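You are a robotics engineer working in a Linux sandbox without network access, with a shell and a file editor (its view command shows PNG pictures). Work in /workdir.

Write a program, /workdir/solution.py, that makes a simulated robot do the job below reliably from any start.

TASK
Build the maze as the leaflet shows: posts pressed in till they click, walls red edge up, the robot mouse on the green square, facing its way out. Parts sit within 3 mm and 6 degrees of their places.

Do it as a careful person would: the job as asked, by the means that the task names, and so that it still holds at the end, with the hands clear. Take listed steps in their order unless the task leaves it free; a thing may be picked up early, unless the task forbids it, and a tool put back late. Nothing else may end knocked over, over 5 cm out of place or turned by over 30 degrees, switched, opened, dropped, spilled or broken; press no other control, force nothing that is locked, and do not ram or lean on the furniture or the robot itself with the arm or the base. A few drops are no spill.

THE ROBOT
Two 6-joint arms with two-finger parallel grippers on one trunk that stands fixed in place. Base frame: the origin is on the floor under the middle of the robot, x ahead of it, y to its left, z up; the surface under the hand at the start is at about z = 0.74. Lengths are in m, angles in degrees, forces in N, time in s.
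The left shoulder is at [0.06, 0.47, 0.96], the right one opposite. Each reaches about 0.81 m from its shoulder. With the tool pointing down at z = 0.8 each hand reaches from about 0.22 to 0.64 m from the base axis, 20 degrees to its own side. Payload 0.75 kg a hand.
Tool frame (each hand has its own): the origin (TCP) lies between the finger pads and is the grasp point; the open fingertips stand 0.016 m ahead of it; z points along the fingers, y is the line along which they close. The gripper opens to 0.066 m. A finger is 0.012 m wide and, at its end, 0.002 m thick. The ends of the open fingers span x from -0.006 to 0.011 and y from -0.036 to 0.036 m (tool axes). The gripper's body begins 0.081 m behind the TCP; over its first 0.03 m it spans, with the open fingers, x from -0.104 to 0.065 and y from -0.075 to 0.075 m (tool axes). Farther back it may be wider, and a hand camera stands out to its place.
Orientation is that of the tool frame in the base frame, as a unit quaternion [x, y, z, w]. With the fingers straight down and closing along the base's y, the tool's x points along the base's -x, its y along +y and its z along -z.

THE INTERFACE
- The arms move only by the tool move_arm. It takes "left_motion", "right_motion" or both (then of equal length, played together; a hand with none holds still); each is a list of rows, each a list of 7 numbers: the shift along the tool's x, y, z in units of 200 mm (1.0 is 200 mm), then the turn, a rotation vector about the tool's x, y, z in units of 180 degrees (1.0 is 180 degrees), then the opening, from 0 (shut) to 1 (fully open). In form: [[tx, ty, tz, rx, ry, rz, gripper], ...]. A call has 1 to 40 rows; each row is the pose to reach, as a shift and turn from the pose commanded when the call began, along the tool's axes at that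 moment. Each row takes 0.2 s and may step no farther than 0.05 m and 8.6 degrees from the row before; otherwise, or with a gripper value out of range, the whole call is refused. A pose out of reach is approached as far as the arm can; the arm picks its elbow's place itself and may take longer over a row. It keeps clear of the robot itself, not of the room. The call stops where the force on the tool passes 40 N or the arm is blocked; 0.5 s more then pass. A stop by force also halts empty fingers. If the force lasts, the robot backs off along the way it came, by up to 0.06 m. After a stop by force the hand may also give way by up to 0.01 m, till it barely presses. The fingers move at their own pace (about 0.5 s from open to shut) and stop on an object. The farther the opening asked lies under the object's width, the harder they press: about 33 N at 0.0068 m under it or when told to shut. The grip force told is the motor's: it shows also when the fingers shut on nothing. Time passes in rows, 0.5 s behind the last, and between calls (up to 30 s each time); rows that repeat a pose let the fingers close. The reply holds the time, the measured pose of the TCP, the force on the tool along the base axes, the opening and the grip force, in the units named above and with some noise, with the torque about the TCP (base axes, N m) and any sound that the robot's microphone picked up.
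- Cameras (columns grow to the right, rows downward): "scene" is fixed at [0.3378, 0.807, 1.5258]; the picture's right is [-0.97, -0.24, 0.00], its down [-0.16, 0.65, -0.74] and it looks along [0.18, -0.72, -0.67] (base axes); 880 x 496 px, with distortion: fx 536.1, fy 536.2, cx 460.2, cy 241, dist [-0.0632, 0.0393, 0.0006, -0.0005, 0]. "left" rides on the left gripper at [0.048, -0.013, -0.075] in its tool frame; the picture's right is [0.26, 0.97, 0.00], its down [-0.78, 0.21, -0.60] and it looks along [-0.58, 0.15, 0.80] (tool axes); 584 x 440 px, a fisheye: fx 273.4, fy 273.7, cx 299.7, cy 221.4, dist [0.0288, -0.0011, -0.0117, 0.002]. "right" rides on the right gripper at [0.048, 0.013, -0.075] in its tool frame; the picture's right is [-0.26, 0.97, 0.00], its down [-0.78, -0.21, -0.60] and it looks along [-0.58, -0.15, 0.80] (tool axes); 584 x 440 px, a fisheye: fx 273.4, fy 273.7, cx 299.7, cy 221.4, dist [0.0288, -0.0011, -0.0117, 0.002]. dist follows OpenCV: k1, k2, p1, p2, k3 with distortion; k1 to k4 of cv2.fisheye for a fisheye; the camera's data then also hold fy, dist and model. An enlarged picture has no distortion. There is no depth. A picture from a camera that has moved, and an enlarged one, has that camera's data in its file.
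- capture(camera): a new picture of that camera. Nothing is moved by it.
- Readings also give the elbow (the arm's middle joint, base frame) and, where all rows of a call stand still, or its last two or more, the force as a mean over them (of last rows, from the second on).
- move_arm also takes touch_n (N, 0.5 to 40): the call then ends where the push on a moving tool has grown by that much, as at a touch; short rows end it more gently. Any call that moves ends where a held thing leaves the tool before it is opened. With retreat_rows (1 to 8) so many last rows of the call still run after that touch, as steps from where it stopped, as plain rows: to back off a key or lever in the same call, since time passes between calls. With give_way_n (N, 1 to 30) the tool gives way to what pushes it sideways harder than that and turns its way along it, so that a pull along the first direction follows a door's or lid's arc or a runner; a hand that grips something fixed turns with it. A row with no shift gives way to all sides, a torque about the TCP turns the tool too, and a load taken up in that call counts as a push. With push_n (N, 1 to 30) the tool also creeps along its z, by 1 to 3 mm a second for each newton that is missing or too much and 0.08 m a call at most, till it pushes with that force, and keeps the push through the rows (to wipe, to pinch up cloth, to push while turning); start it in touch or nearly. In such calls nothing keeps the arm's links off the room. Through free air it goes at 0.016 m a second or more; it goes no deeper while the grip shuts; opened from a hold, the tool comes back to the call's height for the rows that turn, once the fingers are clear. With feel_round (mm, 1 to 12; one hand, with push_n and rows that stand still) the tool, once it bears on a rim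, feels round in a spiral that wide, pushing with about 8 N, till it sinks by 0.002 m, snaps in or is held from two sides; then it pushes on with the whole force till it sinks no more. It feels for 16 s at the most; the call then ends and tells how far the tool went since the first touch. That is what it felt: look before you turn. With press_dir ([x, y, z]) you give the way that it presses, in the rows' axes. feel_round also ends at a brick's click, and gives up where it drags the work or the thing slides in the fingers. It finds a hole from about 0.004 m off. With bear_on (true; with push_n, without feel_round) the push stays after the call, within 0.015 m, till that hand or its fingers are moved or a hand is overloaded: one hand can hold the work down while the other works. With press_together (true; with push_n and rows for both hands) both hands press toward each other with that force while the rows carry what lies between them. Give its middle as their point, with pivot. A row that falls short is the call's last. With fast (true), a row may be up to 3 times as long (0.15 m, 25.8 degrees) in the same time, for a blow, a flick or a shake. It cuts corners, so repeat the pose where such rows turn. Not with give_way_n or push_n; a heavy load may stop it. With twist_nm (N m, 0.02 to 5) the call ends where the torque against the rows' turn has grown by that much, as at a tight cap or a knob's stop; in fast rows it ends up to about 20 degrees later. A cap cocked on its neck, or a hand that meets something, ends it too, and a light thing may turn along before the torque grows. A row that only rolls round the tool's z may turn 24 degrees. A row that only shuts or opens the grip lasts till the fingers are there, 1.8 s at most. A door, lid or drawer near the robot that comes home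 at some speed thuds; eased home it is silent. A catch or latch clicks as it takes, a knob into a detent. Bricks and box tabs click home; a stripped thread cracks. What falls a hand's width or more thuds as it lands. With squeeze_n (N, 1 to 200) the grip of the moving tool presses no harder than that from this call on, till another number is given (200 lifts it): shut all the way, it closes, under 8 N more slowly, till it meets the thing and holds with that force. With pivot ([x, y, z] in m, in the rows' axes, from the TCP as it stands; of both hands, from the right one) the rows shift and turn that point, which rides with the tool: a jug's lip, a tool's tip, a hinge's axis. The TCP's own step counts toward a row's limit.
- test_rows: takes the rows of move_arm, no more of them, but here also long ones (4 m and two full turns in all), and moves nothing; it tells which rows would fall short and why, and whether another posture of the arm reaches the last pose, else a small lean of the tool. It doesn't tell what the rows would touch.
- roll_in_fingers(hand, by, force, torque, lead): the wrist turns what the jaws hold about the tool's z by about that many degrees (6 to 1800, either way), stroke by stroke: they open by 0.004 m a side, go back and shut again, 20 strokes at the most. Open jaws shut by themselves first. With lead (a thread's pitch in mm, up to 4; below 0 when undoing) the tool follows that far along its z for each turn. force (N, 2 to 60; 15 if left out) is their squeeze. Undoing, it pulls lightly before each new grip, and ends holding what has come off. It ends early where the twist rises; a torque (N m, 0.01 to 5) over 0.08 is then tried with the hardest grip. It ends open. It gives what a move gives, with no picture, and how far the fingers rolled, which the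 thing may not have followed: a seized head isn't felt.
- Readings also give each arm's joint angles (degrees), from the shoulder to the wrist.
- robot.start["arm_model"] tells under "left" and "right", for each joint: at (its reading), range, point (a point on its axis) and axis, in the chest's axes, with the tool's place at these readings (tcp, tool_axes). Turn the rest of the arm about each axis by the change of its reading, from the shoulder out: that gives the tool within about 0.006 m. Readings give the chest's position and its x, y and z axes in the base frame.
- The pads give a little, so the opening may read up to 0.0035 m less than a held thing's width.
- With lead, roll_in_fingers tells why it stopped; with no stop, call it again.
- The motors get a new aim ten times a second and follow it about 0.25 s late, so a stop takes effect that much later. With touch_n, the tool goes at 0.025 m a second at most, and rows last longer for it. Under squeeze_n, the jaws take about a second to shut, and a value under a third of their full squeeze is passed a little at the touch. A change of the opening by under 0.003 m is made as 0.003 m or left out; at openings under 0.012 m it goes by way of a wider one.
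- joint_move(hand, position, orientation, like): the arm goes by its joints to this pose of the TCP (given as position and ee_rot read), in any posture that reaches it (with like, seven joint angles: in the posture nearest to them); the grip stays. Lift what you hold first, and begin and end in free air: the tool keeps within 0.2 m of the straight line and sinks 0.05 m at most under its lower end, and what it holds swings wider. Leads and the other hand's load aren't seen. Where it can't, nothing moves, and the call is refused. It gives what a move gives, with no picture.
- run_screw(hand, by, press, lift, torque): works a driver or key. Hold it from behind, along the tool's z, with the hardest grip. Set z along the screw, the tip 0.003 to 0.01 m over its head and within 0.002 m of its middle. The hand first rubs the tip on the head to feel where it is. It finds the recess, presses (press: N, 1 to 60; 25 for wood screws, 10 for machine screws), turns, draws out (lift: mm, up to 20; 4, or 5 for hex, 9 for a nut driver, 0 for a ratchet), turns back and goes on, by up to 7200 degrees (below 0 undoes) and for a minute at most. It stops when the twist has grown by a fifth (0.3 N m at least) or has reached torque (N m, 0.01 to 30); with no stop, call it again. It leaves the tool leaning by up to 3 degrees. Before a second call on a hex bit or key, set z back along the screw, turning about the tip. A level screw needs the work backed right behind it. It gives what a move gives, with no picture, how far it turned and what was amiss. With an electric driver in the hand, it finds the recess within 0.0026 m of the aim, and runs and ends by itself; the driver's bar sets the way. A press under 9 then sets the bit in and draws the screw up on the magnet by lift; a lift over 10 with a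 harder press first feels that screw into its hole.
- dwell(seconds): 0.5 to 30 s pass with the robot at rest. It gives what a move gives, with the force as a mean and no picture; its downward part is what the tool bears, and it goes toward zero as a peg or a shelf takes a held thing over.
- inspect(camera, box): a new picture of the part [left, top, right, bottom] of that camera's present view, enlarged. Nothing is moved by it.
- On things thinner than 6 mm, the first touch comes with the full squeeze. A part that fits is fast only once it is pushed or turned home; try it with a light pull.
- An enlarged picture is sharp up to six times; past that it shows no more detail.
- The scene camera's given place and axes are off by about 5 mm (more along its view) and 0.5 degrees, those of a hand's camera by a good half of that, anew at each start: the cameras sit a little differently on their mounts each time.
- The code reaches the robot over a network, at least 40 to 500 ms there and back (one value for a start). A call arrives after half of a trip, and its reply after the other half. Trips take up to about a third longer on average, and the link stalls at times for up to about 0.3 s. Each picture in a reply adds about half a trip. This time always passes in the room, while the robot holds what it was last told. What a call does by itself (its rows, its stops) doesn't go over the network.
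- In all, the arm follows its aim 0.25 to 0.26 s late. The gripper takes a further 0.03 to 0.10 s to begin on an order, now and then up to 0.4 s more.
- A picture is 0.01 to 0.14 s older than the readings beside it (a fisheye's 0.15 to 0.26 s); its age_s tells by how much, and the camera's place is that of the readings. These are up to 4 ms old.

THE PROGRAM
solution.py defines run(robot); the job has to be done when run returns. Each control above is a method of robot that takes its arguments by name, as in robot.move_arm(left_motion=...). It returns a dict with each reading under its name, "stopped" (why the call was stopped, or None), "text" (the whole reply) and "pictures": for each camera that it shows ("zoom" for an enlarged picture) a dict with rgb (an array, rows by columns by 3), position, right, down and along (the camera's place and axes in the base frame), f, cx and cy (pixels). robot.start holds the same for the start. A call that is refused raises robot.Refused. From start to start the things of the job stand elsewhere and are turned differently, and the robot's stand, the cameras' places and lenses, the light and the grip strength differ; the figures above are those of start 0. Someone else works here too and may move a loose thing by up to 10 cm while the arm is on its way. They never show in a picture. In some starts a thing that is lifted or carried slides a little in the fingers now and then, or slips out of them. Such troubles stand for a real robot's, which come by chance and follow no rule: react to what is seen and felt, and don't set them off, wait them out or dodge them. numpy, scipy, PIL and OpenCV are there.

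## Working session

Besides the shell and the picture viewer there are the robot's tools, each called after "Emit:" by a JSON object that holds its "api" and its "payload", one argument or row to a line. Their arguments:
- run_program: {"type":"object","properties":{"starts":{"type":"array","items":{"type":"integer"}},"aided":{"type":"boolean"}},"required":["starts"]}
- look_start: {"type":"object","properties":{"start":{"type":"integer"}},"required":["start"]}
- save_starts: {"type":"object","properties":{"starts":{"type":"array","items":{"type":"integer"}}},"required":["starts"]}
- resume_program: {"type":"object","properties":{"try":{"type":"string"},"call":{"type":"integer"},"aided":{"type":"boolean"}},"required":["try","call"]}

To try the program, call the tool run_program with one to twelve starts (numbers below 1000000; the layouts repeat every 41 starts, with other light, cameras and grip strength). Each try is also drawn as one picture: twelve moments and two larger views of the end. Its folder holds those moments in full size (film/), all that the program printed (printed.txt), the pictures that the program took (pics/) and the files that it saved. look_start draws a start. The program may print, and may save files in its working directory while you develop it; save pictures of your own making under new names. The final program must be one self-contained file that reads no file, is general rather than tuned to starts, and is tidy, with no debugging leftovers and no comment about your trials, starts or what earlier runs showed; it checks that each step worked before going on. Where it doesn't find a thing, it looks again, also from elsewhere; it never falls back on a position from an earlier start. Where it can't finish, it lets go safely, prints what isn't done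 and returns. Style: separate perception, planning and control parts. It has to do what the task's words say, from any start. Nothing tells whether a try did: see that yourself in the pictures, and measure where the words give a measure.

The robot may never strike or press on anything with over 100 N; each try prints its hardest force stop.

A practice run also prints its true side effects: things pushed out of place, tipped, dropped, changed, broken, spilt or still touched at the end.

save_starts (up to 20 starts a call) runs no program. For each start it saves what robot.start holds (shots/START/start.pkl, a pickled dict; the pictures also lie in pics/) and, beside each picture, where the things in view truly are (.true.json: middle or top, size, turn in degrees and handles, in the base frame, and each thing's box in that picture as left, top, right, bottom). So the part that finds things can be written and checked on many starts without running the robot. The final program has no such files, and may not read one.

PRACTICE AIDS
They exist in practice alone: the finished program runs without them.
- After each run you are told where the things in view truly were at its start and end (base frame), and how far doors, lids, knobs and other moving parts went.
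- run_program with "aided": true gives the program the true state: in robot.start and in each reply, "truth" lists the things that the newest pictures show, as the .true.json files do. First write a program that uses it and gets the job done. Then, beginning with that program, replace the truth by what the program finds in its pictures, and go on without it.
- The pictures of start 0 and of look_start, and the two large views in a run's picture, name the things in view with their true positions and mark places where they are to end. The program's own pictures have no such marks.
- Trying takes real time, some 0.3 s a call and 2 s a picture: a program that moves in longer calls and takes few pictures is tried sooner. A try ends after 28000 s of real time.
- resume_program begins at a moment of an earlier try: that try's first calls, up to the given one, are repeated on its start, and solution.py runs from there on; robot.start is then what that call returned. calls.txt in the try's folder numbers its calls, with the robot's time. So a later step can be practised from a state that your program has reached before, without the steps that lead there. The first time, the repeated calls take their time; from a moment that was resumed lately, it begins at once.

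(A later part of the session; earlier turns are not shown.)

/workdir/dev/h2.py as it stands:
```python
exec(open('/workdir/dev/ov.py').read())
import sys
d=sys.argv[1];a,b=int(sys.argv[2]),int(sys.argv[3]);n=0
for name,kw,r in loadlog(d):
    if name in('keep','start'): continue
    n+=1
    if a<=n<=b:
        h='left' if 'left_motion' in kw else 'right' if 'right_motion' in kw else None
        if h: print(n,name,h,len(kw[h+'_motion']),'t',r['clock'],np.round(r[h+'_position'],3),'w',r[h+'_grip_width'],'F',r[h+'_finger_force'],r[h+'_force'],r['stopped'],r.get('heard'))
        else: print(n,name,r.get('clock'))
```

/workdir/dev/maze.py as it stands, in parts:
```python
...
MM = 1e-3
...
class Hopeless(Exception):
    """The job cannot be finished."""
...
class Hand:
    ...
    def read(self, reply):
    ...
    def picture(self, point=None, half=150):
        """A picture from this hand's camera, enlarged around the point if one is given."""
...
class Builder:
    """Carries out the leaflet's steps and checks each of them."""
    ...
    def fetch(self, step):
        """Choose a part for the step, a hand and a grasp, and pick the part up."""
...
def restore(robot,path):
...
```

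```bash
cd /workdir; sed -n 280,332p src/60_job.py
```

```text
        if not self.locate(hand, part, RESTING):
            part.lose()
            raise Trouble(f"the {part.kind.name} is no longer there")
        if (apart(part.pose, expected) > [9 * MM, 9 * DEG]).any():
            raise Trouble(f"the {part.kind.name} has been moved")
        tool = part.pose @ planned
        if apart(tool, hand.tool)[1] > 2.5 * DEG:
            self.hover(hand, tool, height, rest=1)
        hand.descend(PINCH, apply(tool, PINCH), 1 * MM)
        self.clasp(hand, part, grasp, width)
        rise = hand.draw(PINCH, [5 * MM, 13 * MM] if part.kind.pegged else [10 * MM])
        if rise < 2 * MM and hand.draw(PINCH, [14 * MM]) < 2 * MM:
            self.abandon(hand, part)
            raise Trouble(f"the {part.kind.name} does not come up")
        hand.glide(raised(hand.tool, 35 * MM), rest=2)
        self.examine(hand, part)

    def clasp(self, hand, part, grasp, width):
        """Shut the fingers, and feel by their opening that they hold the part and nothing else."""
        opening, widest = hand.opening, {POST: 21 * MM, WALL: width + 0.7 * MM}.get(part.kind, width + 4 * MM)
        tool = hand.tool  # dbg
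        hand.grip(0.0)
        trace('clasp', hand.width / MM, width / MM, hand.force, gap6(hand.tool, tool)[:3] / MM)  # dbg
        if not 0.5 * width < hand.width < widest:
            part.misgrasps.append(apply(hand.tool, PINCH))
            hand.grip(opening)
            raise Trouble(f"the {hand.name} hand has no good hold of the {part.kind.name}")
        part.hand, part.held, part.width, part.jostled = hand, inv(grasp), width, False

    def abandon(self, hand, part):
        """Let go of a part that is stuck."""
        part.misgrasps.append(apply(hand.tool, PINCH))
        hand.travel([hand.q])
        hand.grip(min(hand.width + 2 * GAP, FULL_OPENING))
        part.lose()

    def line_up(self, hand, part, T, planned):
        """Hover with the part over T until it is seen to hang right."""
        unseen = 0
        for _ in range(5):
            self.hover(hand, T @ inv(part.held), 15 * MM)
            seen = self.examine(hand, part, twice=not part.kind.pegged or part.jostled or unseen > 0)
            if (apart(part.held, planned) > [4 * MM, 5 * DEG]).any():
                raise Trouble(f"the {part.kind.name} has slid in the fingers")
            trace(' twist', gap6(T, part.pose)[3:] / DEG)  # dbg
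            if seen and apart(T, part.pose)[1] < 2 * DEG:
                return
            unseen += not seen
        if unseen > 3:
            self.lay_down(hand, part)
        raise Trouble(f"the {part.kind.name} does not hang right in the {hand.name} hand")

    def lower(self, hand, part, place, stop):
```

```bash
cd /workdir; cat src/50_control.py; cat src/30_arm.py | head -90
```

```text
# ----------------------------------------------------------------------------
# Control
# ----------------------------------------------------------------------------

FULL_OPENING = 66 * MM
ONWARD = np.array([0, 1, -1.5, 0, 0.5, 0]) * DEG
SLANT = 0.15
CUBE = np.array(list(itertools.product(np.linspace(-1, 1, 17), repeat=3)))


class Friction:
    """A joint moves only once its aim leads it by its sag plus or minus its drag.

    Both grow with the weight's lever.  Each turn of the tool leaves the motors'
    aims a little off; that offset is learnt anew from the moves that follow.
    """

    SAG = np.array([0, 2.4, 1.85, 2.5, 1.2, 0]) * DEG
    DRAG = np.array([0.3, 0, 0.42, 0.2, 0.18, 0.2]) * DEG
    LOAD_DRAG = np.array([0, 1.35, 0, 0, 0, 0]) * DEG
    LEEWAY = np.array([0.7, 2.5, 2.5, 2.5, 2.5, 2.5]) * DEG
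    STIFFNESS = np.array([1.4, 4.4, 4.0, 0.4, 1.5, 0.3]) / DEG

    def __init__(self, chain):
        self.chain, self.offset = chain, np.zeros(6)

    def band(self, q, fine=True):
        """Sag and drag in a posture."""
        levers = self.chain.forward(q)[1][2]
        return self.SAG * levers + fine * self.offset, self.DRAG + self.LOAD_DRAG * np.abs(levers)

    def follow(self, q, aims, fine=True):
        sag, drag = self.band(q, fine)
        return np.clip(q, aims - sag - drag, aims - sag + drag)

    def learn(self, before, aims, after, turned):
        q = before
        for aim in aims:
            q = self.follow(q, aim, not turned)
        if turned:
            self.offset = np.r_[0.5 * self.offset[0], (q - after)[1:]]
            return
        sag, drag = self.band(after)
        lead, step = aims[-1] - after - sag, after - before
        edge = np.where(np.abs(step) > 0.4 * drag, np.sign(step) * drag, np.clip(lead, -drag, drag))
        self.offset = np.clip(self.offset + 0.6 * (lead - edge), -self.LEEWAY, self.LEEWAY)


class Hand:
    """One arm with its gripper and camera, steered joint by joint."""

    def __init__(self, robot, name):
        start = robot.start
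        self.robot, self.name = robot, name
        self.side = 1 if name == "left" else -1
        chest = pose(start["chest position"], orthonormal(start["chest axes"]))
        self.chain = Chain(start["arm_model"][name], chest)
        self.low = self.chain.low + np.array([5, 5, 20, 8, 113, 8]) * DEG
        self.high = self.chain.high - np.array([5, 1, 10, 8, 6, 8]) * DEG
        self.read(start)
        picture = start["pictures"][name]
        self.lens, self.picture_size = Lens(picture), np.array(picture["rgb"].shape[1::-1])
        self.model = Calibration(self.chain, inv(self.told) @ View(picture).told)
        self.friction, self.shape = Friction(self.chain), Shape(self.side)
        self.home = np.array([10, -5, 105, 0, 70, 0]) * DEG
        self.other, self.sounds = None, ""
        self.opening = FULL_OPENING
        self.aim = self.q.copy()

    def read(self, reply):
        def value(key):
            return reply[f"{self.name}_{key}"]

        self.readings = list(value("joint angles"))
        self.told = pose(value("position"), Rotation.from_quat(value("ee_rot")).as_matrix())
        self.q = self.chain.angles(self.told, np.radians(self.readings)[JOINTS], 0.06 * DEG)
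        self.width = value("grip_width")
        self.force = np.array(reply.get(f"{self.name}_mean force", value("force")))

    @property
    def tool(self):
        return self.model.tool(self.q)

    def stance(self, position, heading, lean):
        """A pose of the left hand, in metres and degrees, or its mirror image for the right."""
        return tool_pose(np.array(position) * [1, self.side, 1], self.side * heading * DEG, lean * DEG)

    def solve(self, goal, near=None):
        return self.model.solve(goal, self.q if near is None else near, self.low, self.high)

    def jump(self, T):
        """Go to a pose in the base frame; this also fixes what the arm is told."""
        self.read(self.robot.joint_move(hand=self.name, position=T[:3, 3].tolist(), like=self.readings,
                                        orientation=Rotation.from_matrix(T[:3, :3]).as_quat().tolist()))
        self.aim = self.q.copy()
        for _ in range(4):
            F, J = self.chain.forward(self.aim)
            self.aim += np.linalg.solve(J, gap6(T, F))

    def resume(self, lift):
        """After a stop, which makes both arms forget what they were told, tell this one anew."""
        self.aim = self.q.copy()
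        with contextlib.suppress(self.robot.Refused):
            self.jump(raised(self.told, lift))

    def play(self, aims, pace=0.04, rest=0, free=True):
        """Lead the joints through the aims, in rows of at most pace metres."""
        steps, q = [], self.aim
        for aim in aims:
            aim = np.clip(aim, self.low - 6 * DEG, self.high + 0.9 * DEG)
            count = 1
            while True:
                path = np.linspace(q, aim, count + 1)
                poses = [self.chain.forward(p)[0] for p in path]
                gaps = np.array([gap6(a, b) for a, b in zip(poses, poses[1:])])
                excess = max(np.linalg.norm(gaps[:, :3], axis=1).max() / pace,
                             np.linalg.norm(gaps[:, 3:], axis=1).max() / min(8.3 * DEG, pace / 0.2))
                if excess <= 1:
                    break
                count = max(count + 1, int(count * excess))
            steps += list(path[1:])
            q = aim
        steps += steps[-1:] * rest
        for first in range(0, len(steps), 40):
            batch, before = steps[first:first + 40], self.q
            command = self.chain.forward(self.aim)[0]
            rows = [np.r_[log6(inv(command) @ self.chain.forward(aim)[0]) / np.repeat([0.2, np.pi], 3),
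                          self.opening / FULL_OPENING].tolist() for aim in batch]
            reply = self.robot.move_arm(**{f"{self.name}_motion": rows})
            self.read(reply)
            self.aim = batch[-1]
            keep('move', (self.name, before, self.q, np.array(batch), np.array(self.friction.band(self.q)), self.force, free, self.friction.offset.copy(), rows[-1], self.width))  # dbg
            self.sounds += str(reply.get("heard") or "")
            if reply["stopped"] or "out of reach" in reply["text"]:
                self.other.read(reply)
                self.resume(15 * MM)
                self.other.resume(10 * MM)
                raise Trouble(f"the {self.name} arm was held up: {reply['stopped'] or 'out of reach'}")
            if free:
                self.friction.learn(before, batch, self.q, np.abs(np.array(rows)[:, 3:6]).max() > 3e-4)

    def travel(self, path, pace=0.04, rest=0, lead=None):
        """Go through joint positions without looking at the result; a lead makes the tool press."""
        aims, q = [], self.q
        for goal in path:
            sag, drag = self.friction.band(goal, False)
            aims.append(goal + sag + drag * np.tanh((goal - q) / (0.3 * DEG)))
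            q = goal
        self.play(aims if lead is None else aims + lead, pace, rest, lead is None)

    def shifted(self, step):
        """The aims after the first three joints' step, with the tool's turn kept."""
        command, aim = self.chain.forward(self.aim)[0], self.aim + np.r_[step, 0, 0, 0]
        for _ in range(3):
            F, J = self.chain.forward(aim)
            aim[3:] += np.linalg.solve(J[3:, 3:], gap6(command, F)[3:])
        return aim

    def bearings(self, point):
        """Axes at a point: away from the shoulder, sideways and up."""
        out = unit((point - apply(self.model.base, self.chain.points[1])) * [1, 1, 0])
        return np.array([out, np.cross(EZ, out), EZ])

    def steer(self, point, goal, onward=False, free=True):
        """Shift the command, without turning it, so that a point on the tool comes to the goal.

        Onward, shoulder and elbow keep to the way that takes the hand out and
        down: they have no slack to take up, so the point goes straight.
        """
        T, J = self.model.forward(self.q)
        here = apply(T, point)
        effect = J[:3] + np.cross(J[3:].T, here - T[:3, 3]).T
        K = self.chain.forward(self.aim)[1]
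        linked = np.vstack([np.eye(3), -np.linalg.solve(K[3:, 3:], K[3:, :3])])
        sag, drag = self.friction.band(self.q)
        weights = self.bearings(here).T * [0.6, 1, 0.5]
        best, span = np.zeros(3), 2.5 * DEG + 6 * np.linalg.norm(goal - here)
        for _ in range(4):
            trials = best + span * CUBE
            aims = self.aim + trials @ linked.T
            ends = self.friction.follow(self.q, aims)
            misses = (here + (ends - self.q) @ effect.T - goal) @ weights
            slack = 0.5 * onward * (drag - np.sign(ONWARD) * (aims - ends - sag))[:, 1:3]
            best = trials[(np.hstack([misses, slack, 0.03 * trials]) ** 2).sum(1).argmin()]
            span /= 4
        self.play([self.shifted(best)], rest=int(np.abs(best).max() > 1.5 * DEG), free=free)

    def grip(self, opening):
        self.opening = opening
        self.play([self.aim], rest=1, free=False)

    def miss(self, point, goal):
        """Where a point on the tool is, seen from the goal: outward, sideways and up."""
        return self.bearings(goal) @ (apply(self.tool, point) - goal)

    def settle(self, point, goal, tolerance, tries=6):
        """Steer until a point on the tool is near enough to the goal."""
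        for _ in range(tries):
            trace('   miss', self.miss(point, goal) / MM)  # dbg
            if np.linalg.norm(self.miss(point, goal)) < tolerance:
                return
            self.steer(point, goal)

    def descend(self, point, goal, tolerance):
        """Bring a point on the tool down to the goal, slanting onward all the way."""
        axes = self.bearings(goal)
        out, _, height = self.miss(point, goal)
        trace('   from', self.miss(point, goal) / MM)  # dbg
        if out > 0.5 * MM:
            height = max(height, 12 * MM)
            self.steer(point, goal + [-3 * MM - SLANT * height, 0, height + 3 * MM] @ axes)
            trace('   back', self.miss(point, goal) / MM)  # dbg
        while height > 0:
            height = max(0.5 * height - 1.5 * MM, 0)
            self.steer(point, goal + [-SLANT * height, 0, height] @ axes, True)
            trace('   down', height / MM, self.miss(point, goal) / MM)  # dbg
            if self.miss(point, goal)[2] > height + 7.5 * MM:
                raise Trouble(f"the {self.name} hand has met something on its way down")
        for _ in range(3):
            out, side, height = self.miss(point, goal)
            if abs(side) < tolerance and out > -1.5 * MM and height < 1.5 * MM:
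                break
            self.steer(point, goal + [max(out, 0), 0, min(height, 0)] @ axes, True)
            trace('   fix', self.miss(point, goal) / MM)  # dbg

    def feel_in(self, point, mouth, peg):
        """Drag a point outward over the mouth of a hole, bearing lightly, till it drops in.

        A peg that has caught in the mouth is pressed harder, since dragging on would tip it.
        """
        axes, before = self.bearings(mouth), self.miss(point, mouth)[2]
        target, bearing, surface = np.array([-2 * MM, 0]), 2.5 * MM, -0.5 * MM
        for _ in range(12):
            self.steer(point, mouth + np.r_[target, min(before, 0) - bearing] @ axes, True, free=False)
            miss = self.miss(point, mouth)
            trace('   feel', target / MM, miss / MM, axes @ self.force, bearing / MM)  # dbg
            if miss[2] < -2.8 * MM:
                return True
            if peg and miss[2] < surface - 0.6 * MM:
                target, bearing = miss[:2] + [0.3 * MM, 0], bearing + 3 * MM
            elif miss[2] < min(before, 0) - 0.5 * MM:
                target = miss[:2]
            else:
                target = np.array([max(target[0], miss[0] - 0.5 * MM) + 1 * MM, 0])
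            before, surface = miss[2], np.clip(miss[2], surface, 0.3 * MM)
            if target[0] > 3.5 * MM or bearing > 12 * MM:
                break
        return False

    def sink(self, point, level, stride):
        """Lower a guided point straight down to a level.  Returns how far above it that ends."""
        stalls, here = 0, apply(self.tool, point)
        while here[2] > level + 0.7 * MM and stalls < 3:
            before = here[2]
            self.steer(point, np.r_[here[:2], max(here[2] - stride, level) - stalls * 3 * MM], True, free=False)
            here = apply(self.tool, point)
            stalls += here[2] > before - 0.7 * MM
            trace('   sink', (here - [0, 0, level]) / MM, self.force)  # dbg
            if here[2] < level + 2 * MM and stalls:
                break
        if stalls > 1:
            self.steer(point, here, free=False)
        return here[2] - level

    def draw(self, point, heights):
        """Lift a guided point straight up, in steps.  Returns how far it rose."""
        start = apply(self.tool, point)
        for height in heights:
            self.steer(point, start + height * EZ, free=False)
            trace('   draw', self.miss(point, start) / MM, self.force)  # dbg
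        return self.miss(point, start)[2]

    def glide(self, goal, pace=0.02, rest=0, lead=None):
        """Move the tool to the goal along a straight line."""
        start, q, path = self.tool, self.q, []
        gap = gap6(goal, start)
        count = 1 + int(max(np.linalg.norm(gap[:3]) / pace, np.linalg.norm(gap[3:]) / 0.1))
        for share in np.arange(1, count + 1) / count:
            q = self.solve(nudged(start, share * gap), q)[0]
            path.append(q)
        self.travel(path, pace, rest, lead)

    def lead(self, point, force, q):
        """How far the joints' aims must lie beyond q for a point on the tool to press with the force."""
        T, J = self.model.forward(q)
        return force @ (J[:3] + np.cross(J[3:].T, T[:3, :3] @ point).T) / Friction.STIFFNESS

    def push(self, point, force, q):
        lead, (sag, drag) = self.lead(point, force, q), self.friction.band(q)
        self.play([q + sag + lead + drag * np.tanh(3 * lead / drag)], 0.01, 1, False)

    def picture(self, point=None, half=150):
        """A picture from this hand's camera, enlarged around the point if one is given."""
        if point is None:
            view = View(self.robot.capture(camera=self.name)["pictures"][self.name])
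        else:
            centre = self.lens.project(apply(inv(self.model.camera(self.q)), point)[None])[0]
            centre = np.clip(centre, half, self.picture_size - half)
            window = [int(v) for v in np.r_[centre - half, centre + half]]
            view = View(self.robot.inspect(camera=self.name, box=window)["pictures"]["zoom"])
        self.q = self.chain.angles(view.told @ inv(self.model.told_mount), self.q, 0.03 * DEG)
        view.pose = self.model.camera(self.q)
        view.blinds = self.shape.solids(inv(self.model.mount), self.width)[:2]
        return view


# ----------------------------------------------------------------------------
# Arm model: kinematics, calibrated against the board
# ----------------------------------------------------------------------------

JOINTS = [0, 1, 3, 4, 5, 6]


class Chain:
    """Kinematics of one arm in the base frame, by its motors' readings."""

    def __init__(self, model, chest):
        self.rest = np.radians(model["at"])[JOINTS]
        self.points = apply(chest, np.array(model["point"])[JOINTS])
        self.axes = unit(np.array(model["axis"])[JOINTS] @ chest[:3, :3].T)
        self.tool = chest @ pose(model["tcp"], orthonormal(model["tool_axes"]))
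        self.low, self.high = np.radians(model["range"])[JOINTS].T

    def forward(self, q):
        """The tool's pose and its Jacobian."""
        T, axes, points = np.eye(4), [], []
        for axis, point, angle in zip(self.axes, self.points, q - self.rest):
            axes.append(T[:3, :3] @ axis)
            points.append(apply(T, point))
            R = rot(axis * angle)
            T = T @ pose(point - R @ point, R)
        T = T @ self.tool
        return T, np.vstack([np.cross(axes, T[:3, 3] - points).T, np.transpose(axes)])

    def inverse(self, poses):
        """Joint angles for an array of tool poses, elbow up; NaN where out of reach."""
        shoulder, elbow, wrist = self.points[[1, 2, 4]]
        upper, fore = np.linalg.norm(elbow - shoulder), np.linalg.norm(wrist - elbow)
        reach = poses[:, :3, 3] - np.linalg.norm(self.tool[:3, 3] - wrist) * poses[:, :3, 2] - shoulder
        length = np.linalg.norm(reach, axis=1)
        slope = np.arccos(reach[:, 2] / length)
        with np.errstate(invalid="ignore"):
            lift = slope - np.arccos((length ** 2 + upper ** 2 - fore ** 2) / (2 * length * upper))
            pitch = slope + np.arccos((length ** 2 + fore ** 2 - upper ** 2) / (2 * length * fore))
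        swing = np.arctan2(reach[:, 1], reach[:, 0])
        lift -= self.rest[2] - np.arccos(unit(elbow - shoulder) @ unit(wrist - elbow))
        R = Rotation.from_euler("ZY", np.nan_to_num(np.c_[swing, pitch])).as_matrix().transpose(0, 2, 1) @ poses[:, :3, :3]
        hand = np.sign(self.axes[0, 2])
        return np.c_[hand * swing, lift, pitch - lift, hand * np.arctan2(R[:, 1, 2], R[:, 0, 2]),
                     np.arccos(np.clip(R[:, 2, 2], -1, 1)), hand * np.arctan2(R[:, 2, 1], -R[:, 2, 0])]

    def angles(self, T, near, precision):
        """Joint angles from a pose reading and the coarser joint readings."""
        q, weight = near.copy(), 1 / np.r_[[0.12 * MM] * 3, [precision] * 3]
        for _ in range(2):
            F, J = self.forward(q)
            A = np.vstack([J * weight[:, None], np.eye(6) / (0.1 * DEG)])
            q += np.linalg.lstsq(A, np.r_[gap6(T, F) * weight, (near - q) / (0.1 * DEG)], rcond=None)[0]
        return q


class Calibration:
    """Where the tool and its camera truly are in the board frame.

    The unknowns are the joints' offsets, the camera's seat on the hand and
    the base's place in the board frame.
    """

    DOUBT = np.r_[np.array([1, 1, 1, 4, 4, 4]) * DEG, [4 * MM] * 3, [0.4 * DEG] * 3,
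                  [50 * MM] * 3, 0.3 * DEG, 0.3 * DEG, 10 * DEG]
    PLAY = np.array([0.08, 0.04, 0.06, 0.1, 0.1, 0.1]) * DEG

    def __init__(self, chain, mount):
        self.chain, self.told_mount = chain, mount
        self.sightings = []
        self.restart(np.eye(4))

    def restart(self, base):
        self.first_base, self.values = base, np.zeros(18)
        self.sightings.clear()
        self._unpack()

    def _unpack(self):
        self.offsets = self.values[:6]
        self.mount = self.told_mount @ exp6(self.values[6:12])
        self.base = exp6(self.values[12:]) @ self.first_base
        self.local = np.zeros(6)

    def forward(self, q):
        T, J = self.chain.forward(q + self.offsets + self.local)
        return self.base @ T, np.kron(np.eye(2), self.base[:3, :3]) @ J

    def tool(self, q):
        return self.forward(q)[0]
```

```bash
cd /workdir; grep -n "MOUSE" src/*.py; sed -n '/^def mouse/,/^def /p' src/10_kit.py; cat dev/hooks.py; cat dev/ov.py; cat dev/build.py
```

```text
src/10_kit.py:164:MOUSE_PLATE = mirrored([(-25, -14.5), (1, -14.5), (7, -19), (17, -19), (28, -10)])
src/10_kit.py:165:MOUSE_SOLIDS = WHEELS + [BATTERY, box((-21, -2), (-13.5, 13.5), (5, 17)), box((-25, 1), (-14.5, 14.5), (2.3, 5)),
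src/10_kit.py:167:                         Solid(np.array([(x, y, z) for x, y in MOUSE_PLATE[1:-1] for z in (2.3, 5)]) * MM)]
src/10_kit.py:168:MOUSE_EDGES = np.vstack([outline(mirrored([(-19.1, -2.6), (-9.5, -2.6), (-9.5, -7.5), (3.1, 0)]), 31.8, (1, 0.5, 0), 1.5)]
src/10_kit.py:169:                        + [outline(MOUSE_PLATE, z, GREEN, 6) for z in (2.3, 5)]
src/10_kit.py:171:MOUSE_CONTOURS = [Contour(BATTERY, BLUE)] + [Contour(wheel, BLACK) for wheel in WHEELS]
src/10_kit.py:227:MOUSE = Kind("mouse", 1, MOUSE_EDGES, MOUSE_CONTOURS, MOUSE_SOLIDS, 1, [(BLUE, patch((-8, 0, 26), 30, 20))],
src/10_kit.py:231:KINDS = [POST, WALL, BEACON, MOUSE]
src/60_job.py:44:               Step(MOUSE, "on the green square", Place(pose(grid(*GREEN_CELL) - 0.5 * MM * EX), tolerance=1 * MM))])
import pickle, os, time
np.set_printoptions(suppress=True,precision=2,linewidth=200)
_S={'f':None,'n':0,'pic':0,'t':None,'clock':0}
def trace(*a):
    if _S['t'] is None: return
    print(f"[{_S['n']} p{_S['pic']}]",*[f'{x:.2f}' if isinstance(x,float) else x for x in a],file=_S['t'],flush=True)
def keep(name,obj):
    if _S['f']: pickle.dump(('keep',name,obj),_S['f']);_S['f'].flush()
def vdump(v):
    return dict(pic=v.pic,pose=v.pose,blinds=[b.corners for b in v.blinds])
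_vi=View.__init__
def _vi2(s,p): _vi(s,p);s.pic=p.get('n')
View.__init__=_vi2
class Log:
    def __init__(s,robot):
        s.r=robot;s.start=robot.start;s.Refused=robot.Refused;_S['f']=open('log.pkl','wb');_S['t']=open('trace.txt','w');s.put('start',{},robot.start)
    def put(s,name,kw,r):
        d=dict(r)
        for k,v in d.get('pictures',{}).items():
            if name!='start': _S['pic']+=1
            v['n']=_S['pic']
        if 'pictures' in d: d['pictures']={k:{a:b for a,b in v.items() if a!='rgb'} for k,v in d['pictures'].items()}
        pickle.dump((name,kw,d),_S['f']);_S['f'].flush()
        if 'truth' in r: s.truth=r['truth']
        if name!='start':
            ex=[l for l in r.get('text','').split('\n') if not l.startswith(('clock','left_','right_','chest','left joints','right joints')) and 'times; it has' not in l and l.strip()]
            if name in('capture',): ex=[]
            if ex or r.get('stopped'): trace('TEXT',name,r.get('stopped'),ex)
    def __getattr__(s,name):
        def f(**kw):
            slip=False
            if name=='move_arm' and _S.get('slip') is not None:
                key=list(kw)[0];rows=kw[key]
                if rows[0][6]==0 and len(rows)>=4:
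                    k=int(_S['slip']*(len(rows)-1));_S['slip']=None;slip=True
                    rows=(rows+rows[-1:]*3)[:min(k+3,40)];kw={key:[r[:6]+[0.9 if i in(k,k+1) else 0] for i,r in enumerate(rows)]}
            r=getattr(s.r,name)(**kw)
            if slip: r['stopped']='(test) the held thing left the tool'
            _S['n']+=1;s.put(name,kw,r);return r
        return f
def loadlog(d):
    out=[]
    with open(d+'/log.pkl','rb') as f:
        while True:
            try: out.append(pickle.load(f))
            except EOFError: return out
def picfiles(d):
    import glob
    return [None]+[f for f in sorted(glob.glob(d+'/pics/*.png'),key=lambda f:int(f.split('/')[-1].split('_')[0])) if not f.split('/')[-1].startswith('000_')]
def loadview(d,n,T=None,blinds=()):
    import json
    f=picfiles(d)[n];p=json.load(open(f[:-4]+'.json'));p['rgb']=cv2.imread(f)[:,:,::-1].copy();p['n']=n;v=View(p)
    if T is not None: v.pose=T
    v.blinds=[Solid(b) for b in blinds]
    return v
def stash(name,hands,extra=None):
    out={}
    for h in hands:
        d={k:v for k,v in h.__dict__.items() if k not in('robot','reply','chain','model','friction','lens')}
        m=dict(h.model.__dict__);m.pop('chain');m['sightings']=[(q,f.__dict__) for q,f in m['sightings']]
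        out[h.name]=(d,h.chain.__dict__,m,h.friction.__dict__,h.lens.__dict__)
    pickle.dump((out,extra),open(f'/workdir/dev/state_{name}.pkl','wb'));print('stash',name,'at call',_S['n'])
def unstash(name,robot):
    out,extra=pickle.load(open(f'/workdir/dev/state_{name}.pkl','rb'));hs=[]
    def mk(c,d): o=c.__new__(c);o.__dict__.update(d);return o
    for n in('left','right'):
        d,c,m,f,l=out[n];h=mk(Hand,d);h.robot=robot;h.chain=mk(Chain,c);h.friction=mk(Friction,f);h.lens=mk(Lens,l)
        h.model=mk(Calibration,m);h.model.chain=h.chain;h.model.sightings=[(q,mk(Fit,f)) for q,f in m['sightings']];hs.append(h)
    return hs[0],hs[1],extra

def describe(h,T):
    q=h.model.inverse(T[None])[0]/DEG;z=T[:3,2]
    return f"{h.name[0]} lean {np.degrees(np.arctan2(-T[2,0],-T[2,2])):.0f} hd {np.degrees(np.arctan2(z[1],z[0])):.0f} roll {np.degrees(np.arcsin(T[2,1])):.0f} J2 {q[1]:.0f} J4 {q[3]:.0f} J5 {q[4]:.0f}"
_NAMES={'post':'maze post','wall':'maze wall','beacon':'goal beacon','mouse':'robot mouse'}
def true_gap(robot,kind,T):
    c=[t for t in getattr(robot,'__dict__',{}).get('truth',[]) if t['name']==_NAMES[kind.name]]
    if not c: return ''
    m=apply(T,kind.middle)+[0.56,0,0.752];t=min(c,key=lambda t:np.linalg.norm(t['centre']-m))
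    return f"TRUE d {np.round((t['centre']-m)/MM,1)} dyaw {wrap(t['yaw']*DEG+(kind.name=='mouse')*90*DEG-yaw_of(T),2*np.pi/len(kind.twins))/DEG:.1f} tilt {t['tilt']}/{tilt_of(T)/DEG:.1f}"
import io,copyreg
class _P(pickle.Pickler):
    def persistent_id(s,o):
        if isinstance(o,Log): return ('robot',)
        if isinstance(o,Kind): return ('kind',o.name)
        if isinstance(o,type) and globals().get(o.__name__) is o and o.__module__==Log.__module__: return ('class',o.__name__)
def checkpoint(b,tag):
    n=_S['n']+_S.get('base',0)
    with open(f'state_{n}.pkl','wb') as f: _P(f).dump((n,b))
    trace('CHECKPOINT',tag,n)
def restore(robot,path):
    class U(pickle.Unpickler):
        def persistent_load(s,p):
            if p[0]=='robot': return robot
            if p[0]=='kind': return next(k for k in KINDS if k.name==p[1])
            return globals()[p[1]]
    n,b=U(open(path,'rb')).load();_S['base']=n
    for h in b.hands:
        h.shape=Shape(h.side)
        if not hasattr(h.friction,'offset'): h.friction=Friction(h.chain)
    return b
import sys;sys.path.insert(0,'/workdir/dev')
from maze import *
import glob
def rundir(n): return sorted(glob.glob(f'/workdir/runs/{int(n):03d}_*'))[0]
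def views_of(d,hands):
    "all hand views with calibrated pose"
    lg=loadlog(d);pf=picfiles(d);out=[];last=None
    n=sum(1 for x in lg if x[0] in('capture','inspect'));off=len(pf)-1-n;k=0
    for name,kw,r in lg:
        if name in('capture','inspect'):
            k+=1;v=loadview(d,k+off);v.cam=kw['camera'];v.last=last
            if v.cam in hands:
                h=hands[v.cam];q=np.radians(last[f'{v.cam}_joint angles'])[JOINTS]
                q=h.chain.angles(v.told@inv(h.model.told_mount),q,0.03*DEG);v.pose=h.model.camera(q);v.tool=h.model.tool(q);v.q=q
            out.append(v)
        elif name!='keep' and 'left_position' in r: last=r
    return out
def poly(im,v,pts,col=(0,255,0),closed=True):
    uv=v.pixels(np.array(pts))[0];cv2.polylines(im,[np.round(uv*8).astype(np.int32)],closed,col,1,cv2.LINE_AA,3)
def img(v,g=0.7): return np.clip(255*(v.image/255)**g,0,255).astype(np.uint8)[:,:,::-1].copy()
def dots(im,v,pts,col=(0,255,0)):
    for u in v.pixels(np.array(pts))[0]: cv2.circle(im,tuple(int(x) for x in np.round(u*8)),8,col,-1,cv2.LINE_AA,3)
def save(ims,cols=3):
    H=max(i.shape[0] for i in ims);Wd=max(i.shape[1] for i in ims);ims=[np.pad(i,((0,H-i.shape[0]),(0,Wd-i.shape[1]),(0,0))) for i in ims]
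    while len(ims)%cols: ims.append(ims[0]*0)
    cv2.imwrite('/workdir/pics/sheet.png',np.vstack([np.hstack(ims[j:j+cols]) for j in range(0,len(ims),cols)]))
exec(open('/workdir/dev/util.py').read())
def crop(im,c,r,k): c=np.round(c).astype(int);p=np.pad(im,((r,r),(r,r),(0,0)));return cv2.resize(p[c[1]:c[1]+2*r,c[0]:c[0]+2*r],None,fx=k,fy=k,interpolation=cv2.INTER_CUBIC)
def overlay(v,T,E,S,centre,r=110,k=4,reach=3,g=0.7):
    c=np.round(v.pixels(np.array([centre]))[0][0]);im=crop(img(v,g),c,r,k);e=moved(T,E)
    vis=~v.covered(e[:,:3],placed(T,S));idx,pl,nr,n=find_edges(v,e,placed(T,S),reach)
    f=lambda u:tuple(int(x) for x in np.round(((u-c+r+0.5)*k-0.5)*8))
    for u in v.pixels(e[vis,:3])[0]: cv2.circle(im,f(u),12,(0,255,0),-1,cv2.LINE_AA,3)
    for u in pl: cv2.circle(im,f(u),10,(255,0,255),-1,cv2.LINE_AA,3)
    return im
import sys,glob,re
# build.py final | dev | testfile
src=''.join(open(f).read() for f in sorted(glob.glob('/workdir/src/[0-9]*.py')))
mode=sys.argv[1]
open('/workdir/dev/maze.py','w').write(src+'\n'+open('/workdir/dev/hooks.py').read())
if mode=='final':
    src=''.join(l for l in src.splitlines(True) if not l.rstrip().endswith('# dbg'))
else:
    src+='\n'+open('/workdir/dev/hooks.py').read()
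    if mode!='dev': src+='\n'+open(mode).read()
    src+='\n_run=run\ndef run(robot):\n    _run(Log(robot))\n'
open('/workdir/solution.py','w').write(src)
```

```bash
cd /workdir; sed -n 95,231p src/10_kit.py
```

```text
    return (np.array(list(itertools.product(length * shares, width * shares[::3], [0]))) + centre) * MM


BOARD_EDGES = board_edges()
BOARD_PATTERN = [(RED, np.vstack([apply(wall_place(*ends), patch((0, 0, 40), 90, 12)) for ends in RIM_WALLS])),
                 (GREEN, grid(*GREEN_CELL) + patch((0, 0, 0), 66, 66))]
RIM_SOLIDS = ([box((x - 6, x + 6), (-186, 186), (0, 40)) for x in (-135, 135)]
              + [box((-141, 141), (y - 6, y + 6), (0, 40)) for y in (-180, 180)])

PEG_EDGES = repeated([crease((3.45, 3.45, -7), (3.45, 3.45, 0), 5), crease((3.45, -3, -7.5), (3.45, 3, -7.5), 4),
                      crease((2.45, -2, -9), (2.45, 2, -9), 3)], 4)
PEG_SOLID = Solid(np.vstack([box((-3.45, 3.45), (-3.45, 3.45), (-7.5, 0)).corners,
                             box((-2.45, 2.45), (-2.45, 2.45), (-9, 0)).corners]))
POST_EDGES = np.vstack([post_top(3), PEG_EDGES, repeated(
    [crease((7, 7, 1), (7, 7, 39), 20)]
    + [crease((7, y, 1), (7, y, 37), 10) for y in (-2.1, 2.1)]
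    + [crease((7, y * 2.6, 0), (7, y * 6.6, 0), 4) for y in (-1, 1)], 4)])
POST_SOLIDS = ([box((a * 2.1, a * 7), (b * 2.1, b * 7), (0, 38)) for a in (-1, 1) for b in (-1, 1)]
               + [box((-3.45, 3.45), (-3.45, 3.45), (0, 40)), PEG_SOLID])
WALL_EDGES = np.vstack([rectangle((0, 0, HEIGHT), 37.5 * MM, 5.9 * MM, RED, 20, 5), repeated(
    [crease((-35, 6, 0), (35, 6, 0), 16)]
    + [crease((x, 6, 3), (x, 6, 39), 8) for x in (-37.5, 37.5)]
    + [crease((41, y, 3), (41, y, 39), 6) for y in (-1.6, 1.6)], 2)])
WALL_SOLIDS = [box((-37.5, 37.5), (-6, 6), (0, 40)), box((-41, 41), (-1.6, 1.6), (0, 40))]


def ring(radius, z, count):
    """Samples of a level circle, in millimetres."""
    return repeated([crease((radius, -1, z), (radius, 1, z), 1)], count)


def outline(corners, z, colour, spacing):
    """Samples of a level, anticlockwise polygon of one colour, in millimetres."""
    corners = np.array([(x, y, z) for x, y in corners]) * MM
    return np.vstack([line(a, b, unit(np.cross(EZ, b - a)), colour, int(np.linalg.norm(b - a) / (spacing * MM)))
                      for a, b in zip(corners, np.roll(corners, -1, 0))])


def mirrored(half):
    return half + [(x, -y) for x, y in half[::-1] if y]


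class Contour:
    """The outline of a rounded solid, which depends on where the eye is."""

    def __init__(self, solid, colour):
        hull, rows, planes = ConvexHull(solid.corners), [], []
        for face, neighbours in enumerate(hull.neighbors):
            for corner, other in enumerate(neighbours):
                a, b = hull.points[np.delete(hull.simplices[face], corner)]
                if face < other and not np.allclose(*hull.equations[[face, other]]):
                    count = 1 + int(np.linalg.norm(b - a) / (2 * MM))
                    rows.append(line(a, b, unit(hull.points.mean(0) - a), colour, count))
                    planes += [hull.equations[[face, other]]] * count
        self.rows, self.planes = np.vstack(rows), np.array(planes)

    def edges(self, eye):
        facing = self.planes @ np.r_[eye, 1] > 0
        return self.rows[facing[:, 0] != facing[:, 1]]


BEACON_SOLIDS = [turned((12, 0), (12, 30)), turned((3.45, 0), (3.45, -7), (2.5, -8.7), (1, -9.5)),
                 turned((10, 30), (10, 36), (8.6, 41), (5, 44.6), (1, 45.9))]
BEACON_EDGES = np.vstack([ring(12, 0, 36), ring(12, 30, 36), ring(10, 30, 24)])
BEACON_CONTOURS = [Contour(solid, ANY) for solid in BEACON_SOLIDS]

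AXLES = [pose((-11 * MM, 0, 10.8 * MM), rot(angle * DEG * EX)) for angle in (90, -90)]
WHEELS = [turned((10.2, 14.5), (11.1, 15.6), (11.1, 19.3), (10.2, 20.4)).at(axle) for axle in AXLES]
BATTERY = bevelled([(-23, 6.8), (-9.9, 9.9), (16.9, 31.4)], 0.9)
MOUSE_PLATE = mirrored([(-25, -14.5), (1, -14.5), (7, -19), (17, -19), (28, -10)])
MOUSE_SOLIDS = WHEELS + [BATTERY, box((-21, -2), (-13.5, 13.5), (5, 17)), box((-25, 1), (-14.5, 14.5), (2.3, 5)),
                         box((9, 24), (-15, 15), (5, 9)), box((18, 22), (-2, 2), (0, 3)),
                         Solid(np.array([(x, y, z) for x, y in MOUSE_PLATE[1:-1] for z in (2.3, 5)]) * MM)]
MOUSE_EDGES = np.vstack([outline(mirrored([(-19.1, -2.6), (-9.5, -2.6), (-9.5, -7.5), (3.1, 0)]), 31.8, (1, 0.5, 0), 1.5)]
                        + [outline(MOUSE_PLATE, z, GREEN, 6) for z in (2.3, 5)]
                        + [moved(axle, ring(7.1, 20.5, 16)) for axle in AXLES])
MOUSE_CONTOURS = [Contour(BATTERY, BLUE)] + [Contour(wheel, BLACK) for wheel in WHEELS]

# The fingers pinch with their very tips, at this point of the tool frame.
PINCH = np.array([3.2, 0, 15.5]) * MM
FINGERTIP = np.array([9, 0, 17]) * MM


class Kind:
    """A sort of part: its looks, its shape and where it can be pinched.

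    Its frame lies in the middle of its body's underside.  The pattern is what
    it shows from above.  Each pinch is x and z, the hand's heading and roll,
    the width and how risky it is, in millimetres and degrees.
    """

    def __init__(self, name, count, creases, contours, solids, turns, pattern, pinches):
        self.name, self.count, self.solids, self.pattern = name, count, solids, pattern
        self.creases, self.contours = creases, contours
        self.glimpse = {RED: 0.2, BLUE: -0.1, GOLD: -1}[pattern[0][0]]
        self.twins = np.array([upright((0, 0, 0), 2 * np.pi * k / turns) for k in range(turns)])
        points = np.vstack([solid.corners for solid in solids] + [creases[:, :3]])
        self.points = points[np.unique(np.round(points / (4 * MM)), axis=0, return_index=True)[1]]
        self.hull, self.middle = Solid(points), (points.min(0) + points.max(0)) / 2
        depth = -min(solid.low[2] for solid in solids)
        self.pegged = depth > 1 * MM
        self.peg = depth * self.pegged
        leans = np.arange(-180, 180, 5) * DEG
        self.grasps = np.array([tool_pose((x * MM, 0, z * MM), heading * DEG, lean, roll * DEG) @ pose(-PINCH)
                                for x, z, heading, roll, _, _ in pinches for lean in leans])
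        self.widths, self.risks = np.repeat(np.array(pinches)[:, 4:] * [MM, 1], len(leans), axis=0).T

    def like(self, T, other):
        """Of the poses that look the same as T, the one nearest to the other."""
        return min(T @ self.twins, key=lambda twin: apart(twin, other)[1])

    def between(self, A, B):
        """The distance between the middles of two such parts."""
        return np.linalg.norm(apply(A, self.middle) - apply(B, self.middle))

    def edges(self, eye):
        """The edges as seen from the eye; a red top has no colour from below."""
        edges = np.vstack([self.creases] + [contour.edges(eye) for contour in self.contours])
        if eye[2] < HEIGHT + 0.15 * np.linalg.norm(eye):
            edges[(edges[:, 9:] == RED).all(1), 9:] = ANY
        return edges


POST = Kind("post", 6, POST_EDGES, [], POST_SOLIDS, 4, [(RED, patch((0, 0, 40), 12, 12))],
            [(0, z, heading, 0, width, risk + more) for heading, width, risk in ((0, 14, 0), (45, 19.8, 9))
             for z, more in ((30, 0), (20, 0.5), (8, 1))])
WALL = Kind("wall", 6, WALL_EDGES, [], WALL_SOLIDS, 2, [(RED, patch((0, 0, 40), 75, 12))],
            [(x, z, 0, 0, 12, (x / 31) ** 2) for x in (-31, -16, 0, 16, 31) for z in (31, 24)]
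            + [(x, 9, 0, 0, 12, 3) for x in (-25, 0, 25)]
            + [(x, 20, 0, 90, 40, (x / 25) ** 2) for x in (-28, -14, 0, 14, 28)])
BEACON = Kind("beacon", 1, BEACON_EDGES, BEACON_CONTOURS, BEACON_SOLIDS, 24, [(GOLD, patch((0, 0, 14), 20, 20))],
              [(0, z, 0, 0, 24, 0) for z in (8, 12, 16, 26)] + [(0, 34, 0, 0, 20, 1)])
MOUSE = Kind("mouse", 1, MOUSE_EDGES, MOUSE_CONTOURS, MOUSE_SOLIDS, 1, [(BLUE, patch((-8, 0, 26), 30, 20))],
             [(x, 27, heading, 0, 20, 0) for heading in (0, 180) for x in (-7, 0)]
             + [(-8, 25, heading, 0, 30, 0.5) for heading in (90, 270)]
             + [(x, z, heading, 0, width, 4) for heading in (0, 180) for x, z, width in ((-11, 9, 41), (12, 5, 38))])
KINDS = [POST, WALL, BEACON, MOUSE]
```

```bash
cd /workdir; ls runs/063_start14 | head -30; tail -c 2500 runs/063_start14/printed.txt; grep -n "mouse\|CHECKPOINT" runs/063_start14/trace.txt | sed -n '1,200p' | grep -n -B3 -A8 "TAKE mouse" | head -40
```

```text
calls.txt
film
film.png
log.pkl
pics
printed.txt
solution.py
state_1003.pkl
state_1008.pkl
state_1013.pkl
state_1018.pkl
state_1023.pkl
state_1028.pkl
state_1043.pkl
state_1048.pkl
state_1053.pkl
state_1058.pkl
state_1063.pkl
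state_1068.pkl
state_1083.pkl
state_1088.pkl
state_1093.pkl
state_1098.pkl
state_1103.pkl
state_1108.pkl
state_1127.pkl
state_1132.pkl
state_1137.pkl
state_1142.pkl
state_1147.pkl
no hand gets at the mouse
mouse on the green square: no hand gets at the mouse
mouse on the green square: no hand gets at the mouse
mouse on the green square: no hand gets at the mouse
mouse on the green square: no hand gets at the mouse
mouse on the green square: no hand gets at the mouse
mouse on the green square: no hand gets at the mouse
mouse on the green square: no hand gets at the mouse
mouse on the green square: no hand gets at the mouse
mouse on the green square: no hand gets at the mouse
mouse on the green square: no hand gets at the mouse
mouse on the green square: no hand gets at the mouse
mouse on the green square: no hand gets at the mouse
mouse on the green square: no hand gets at the mouse
mouse on the green square: no hand gets at the mouse
mouse on the green square: no hand gets at the mouse
mouse on the green square: no hand gets at the mouse
mouse on the green square: no hand gets at the mouse
mouse on the green square: no hand gets at the mouse
mouse on the green square: no hand gets at the mouse
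mouse on the green square: no hand gets at the mouse
mouse on the green square: no hand gets at the mouse
mouse on the green square: no hand gets at the mouse
mouse on the green square: no hand gets at the mouse
mouse on the green square: no hand gets at the mouse
mouse on the green square: no hand gets at the mouse
mouse on the green square: no hand gets at the mouse
mouse on the green square: no hand gets at the mouse
mouse on the green square: no hand gets at the mouse
mouse on the green square: no hand gets at the mouse
mouse on the green square: no hand gets at the mouse
mouse on the green square: no hand gets at the mouse
mouse on the green square: no hand gets at the mouse
mouse on the green square: no hand gets at the mouse
mouse on the green square: no hand gets at the mouse
mouse on the green square: no hand gets at the mouse
mouse on the green square: no hand gets at the mouse
mouse on the green square: no hand gets at the mouse
mouse on the green square: no hand gets at the mouse
mouse on the green square: no hand gets at the mouse
mouse on the green square: no hand gets at the mouse
mouse on the green square: no hand gets at the mouse
mouse on the green square: no hand gets at the mouse
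mouse on the green square: no hand gets at the mouse
mouse on the green square: no hand gets at the mouse
mouse on the green square: no hand gets at the mouse
mouse on the green square: no hand gets at the mouse
Not done: mouse on the green square
41-833:[761 p150] CHECKPOINT taken 761
42-852:[777 p154] CHECKPOINT recovered 777
43-872:[795 p159] CHECKPOINT built 795
44:873:[795 p159] == TAKE mouse [207.4  261.35 -12.  ] l lean 50 hd -16 roll 0 J2 68 J4 -1 J5 22 [-7.  0. 27.] skew 38.00 cost 28.37
45-876:[799 p160] locate mouse 15 218 [244.38 279.48 -12.21] moved [36.98 18.13 -0.21  0.03 -0.05  5.11] TRUE d [41.3 10.8  0.5] dyaw -28.6 tilt 0/0.1
46-877:[799 p160] TROUBLE the mouse is no longer there
47-880:[803 p160] CHECKPOINT recovered 803
48-883:[805 p161]   spot mouse [287.44 290.67 -13.27] -0.79 186 225
49-885:[807 p162] scrutinise mouse 2 308 449 sure 1.54 [285.51 290.93 -10.08] True TRUE d [ 0.   0.1 -1.7] dyaw -0.6 tilt 0/0.2
50-886:[807 p162] TROUBLE no hand gets at the mouse
51-887:[808 p162] CHECKPOINT recovered 808
52-890:[810 p163]   spot mouse [287.79 290.14 -12.81] -1.53 176 227
```

```bash
cd /workdir; sed -n 868,880p runs/063_start14/trace.txt; sed -n 796,804p runs/063_start14/calls.txt; python3 dev/h2.py runs/063_start14 795 799 2>&1 | tail -20; cat dev/e18a.py | head -30; cat dev/sub.py
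```

```text
[791 p157]   way right 0.00 0 4.00 9
[793 p158] scrutinise beacon 2 303 352 sure 0.25782573 [ 90.23 -44.96   0.45] True TRUE d [-0.1  0.  -0.7] dyaw -5.2 tilt 0/0.4
[793 p158]   way right 0.00 0 4.00 13
[795 p159] scrutinise beacon 3 405 467 sure 0.41108888 [ 90.29 -44.97   0.41] True TRUE d [-0.1 -0.  -0.6] dyaw -0.8 tilt 0/0.5
[795 p159] CHECKPOINT built 795
[795 p159] == TAKE mouse [207.4  261.35 -12.  ] l lean 50 hd -16 roll 0 J2 68 J4 -1 J5 22 [-7.  0. 27.] skew 38.00 cost 28.37
[795 p159]   way right 0.00 0 4.00 10
[797 p159]   way left 0.00 0 2.00 10
[799 p160] locate mouse 15 218 [244.38 279.48 -12.21] moved [36.98 18.13 -0.21  0.03 -0.05  5.11] TRUE d [41.3 10.8  0.5] dyaw -28.6 tilt 0/0.1
[799 p160] TROUBLE the mouse is no longer there
[801 p160]    draw [ 1.2  -0.43  3.98] [-10.3   2.3  -0.6]
[802 p160]    draw [ 1.55  0.39 15.12] [-1.3  0.6 -4.2]
[803 p160] CHECKPOINT recovered 803
796 1331.2 s move_arm
797 1332.0 s joint_move
798 1337.4 s move_arm
799 1337.5 s inspect
800 1340.9 s dwell
801 1341.9 s move_arm
802 1343.0 s move_arm
803 1344.3 s move_arm
804 1346.4 s move_arm
795 inspect None
796 move_arm right 20 t 1331.2 [ 0.42 -0.41  1.02] w 0.0656 F 0.1 [8.4, 2.2, 2.1] None None
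797 joint_move 1332.0
798 move_arm left 24 t 1337.4 [0.75 0.28 0.8 ] w 0.0564 F 0.1 [-18.1, 5.4, 3.5] None None
799 inspect None
def PICK(r): return [0,3,7,10,12,13]
_fetch=Builder.fetch
_seen=set()
def _f(s,step):
    _fetch(s,step);n=s.steps.index(step)
    if n in DROPS and n not in _seen and step.part.hand:
        _seen.add(n);_S['slip']=_rng.uniform(0.15,1.0)
Builder.fetch=_f
_run0=run
def run(robot):
    global _rng,DROPS
    _rng=np.random.default_rng(int(abs(robot.start['left_position'][0])*1e4))
    DROPS=PICK(_rng);trace('DROPS',DROPS);_run0(robot)
def sub(p,*pairs):
    s=open(p).read()
    for a,b in pairs:
        if isinstance(a,tuple):
            i=s.index(a[0]);j=s.index(a[1],i) if a[1] else len(s);s=s[:i]+b+s[j:]
        else:
            assert s.count(a)==1,(p,a,s.count(a));s=s.replace(a,b)
    open(p,'w').write(s)
```

```bash
cd /workdir; cat > dev/e30.py <<'E'
def run(robot):
    b=restore(robot,'/workdir/runs/063_start14/state_795.pkl')
    b.hands[1].read(robot.start);b.hands[1].aim=b.hands[1].q.copy()
    def tr(tag):
        t=[t for t in robot.truth if t['name']=='robot mouse']
        print(tag,t and (np.round(t[0]['centre'],4),t[0]['yaw']))
    old=Builder.hover
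    def hv(s,hand,tool,height,rest=3):
        print('height',height)
        for h in (60,40,20,10,0):
            old(s,hand,tool,height+h*MM,rest); hand.picture(np.array([.2,.26,0])); tr(h)
        raise Hopeless('end')
    Builder.hover=hv
    try: b.fetch(b.steps[-1])
    except (Hopeless,Trouble) as e: print(e)
E
python3 dev/build.py dev/e30.py
```

```text
(no output)
```

Emit:
{"api": "resume_program", "payload": {
  "try": "063_start14",
  "call": 797,
  "aided": true
}}

```text
start 14: the program ran to its end; ended at 1348 s after 10 calls; force stops 0; side effects: none; picture: runs/064_start14/film.png
truly, at the start (base frame, m): maze wall middle [0.389, -0.177, 0.76], turned -71.0 degrees; maze wall middle [0.401, -0.297, 0.76], turned -66.0 degrees; maze wall middle [0.538, -0.324, 0.76], turned -67.0 degrees; maze wall middle [0.583, -0.285, 0.76], turned -91.0 degrees; maze wall middle [0.635, -0.295, 0.76], turned -96.0 degrees; maze wall middle [0.726, -0.324, 0.76], turned -106.0 degrees; goal beacon middle [0.645, 0.265, 0.77], turned 90.0 degrees; robot mouse middle [0.769, 0.262, 0.756], turned -69.0 degrees; maze post middle [0.455, 0.325, 0.768], turned -90.0 degrees; maze post middle [0.505, 0.325, 0.768], turned -90.0 degrees; maze post middle [0.555, 0.325, 0.768], turned -90.0 degrees; maze post middle [0.455, 0.275, 0.768], turned -90.0 degrees; maze post middle [0.505, 0.275, 0.768], turned -90.0 degrees; maze post middle [0.555, 0.275, 0.768], turned -90.0 degrees
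truly, at the end (base frame, m): maze wall middle [0.604, 0.135, 0.772], turned -90.0 degrees; maze wall middle [0.65, 0.0, 0.772], turned 180.0 degrees; maze wall middle [0.515, 0.045, 0.772], turned 90.0 degrees; maze wall middle [0.47, 0.09, 0.772], turned -1.0 degrees; maze wall middle [0.606, -0.045, 0.772], turned -90.0 degrees; maze wall middle [0.56, -0.089, 0.772], turned -180.0 degrees; goal beacon middle [0.65, -0.045, 0.77], turned -98.0 degrees; robot mouse middle [0.769, 0.262, 0.756], turned -69.0 degrees; maze post middle [0.515, 0.09, 0.768], turned -1.0 degrees; maze post middle [0.515, 0.0, 0.768], turned 1.0 degrees; maze post middle [0.515, -0.09, 0.768], turned -90.0 degrees; maze post middle [0.605, 0.0, 0.768], turned 180.0 degrees; maze post middle [0.605, 0.09, 0.768], turned 0.0 degrees; maze post middle [0.605, -0.09, 0.768], turned 179.0 degrees; leaflet middle [0.819, -0.004, 0.873], turned -89.0 degrees
height 0.0248
60 (array([0.77, 0.26, 0.76]), -69.0)
40 (array([0.77, 0.26, 0.76]), -69.0)
20 (array([0.77, 0.26, 0.76]), -69.0)
10 (array([0.77, 0.26, 0.76]), -69.0)
0 (array([0.77, 0.26, 0.76]), -69.0)
end
```

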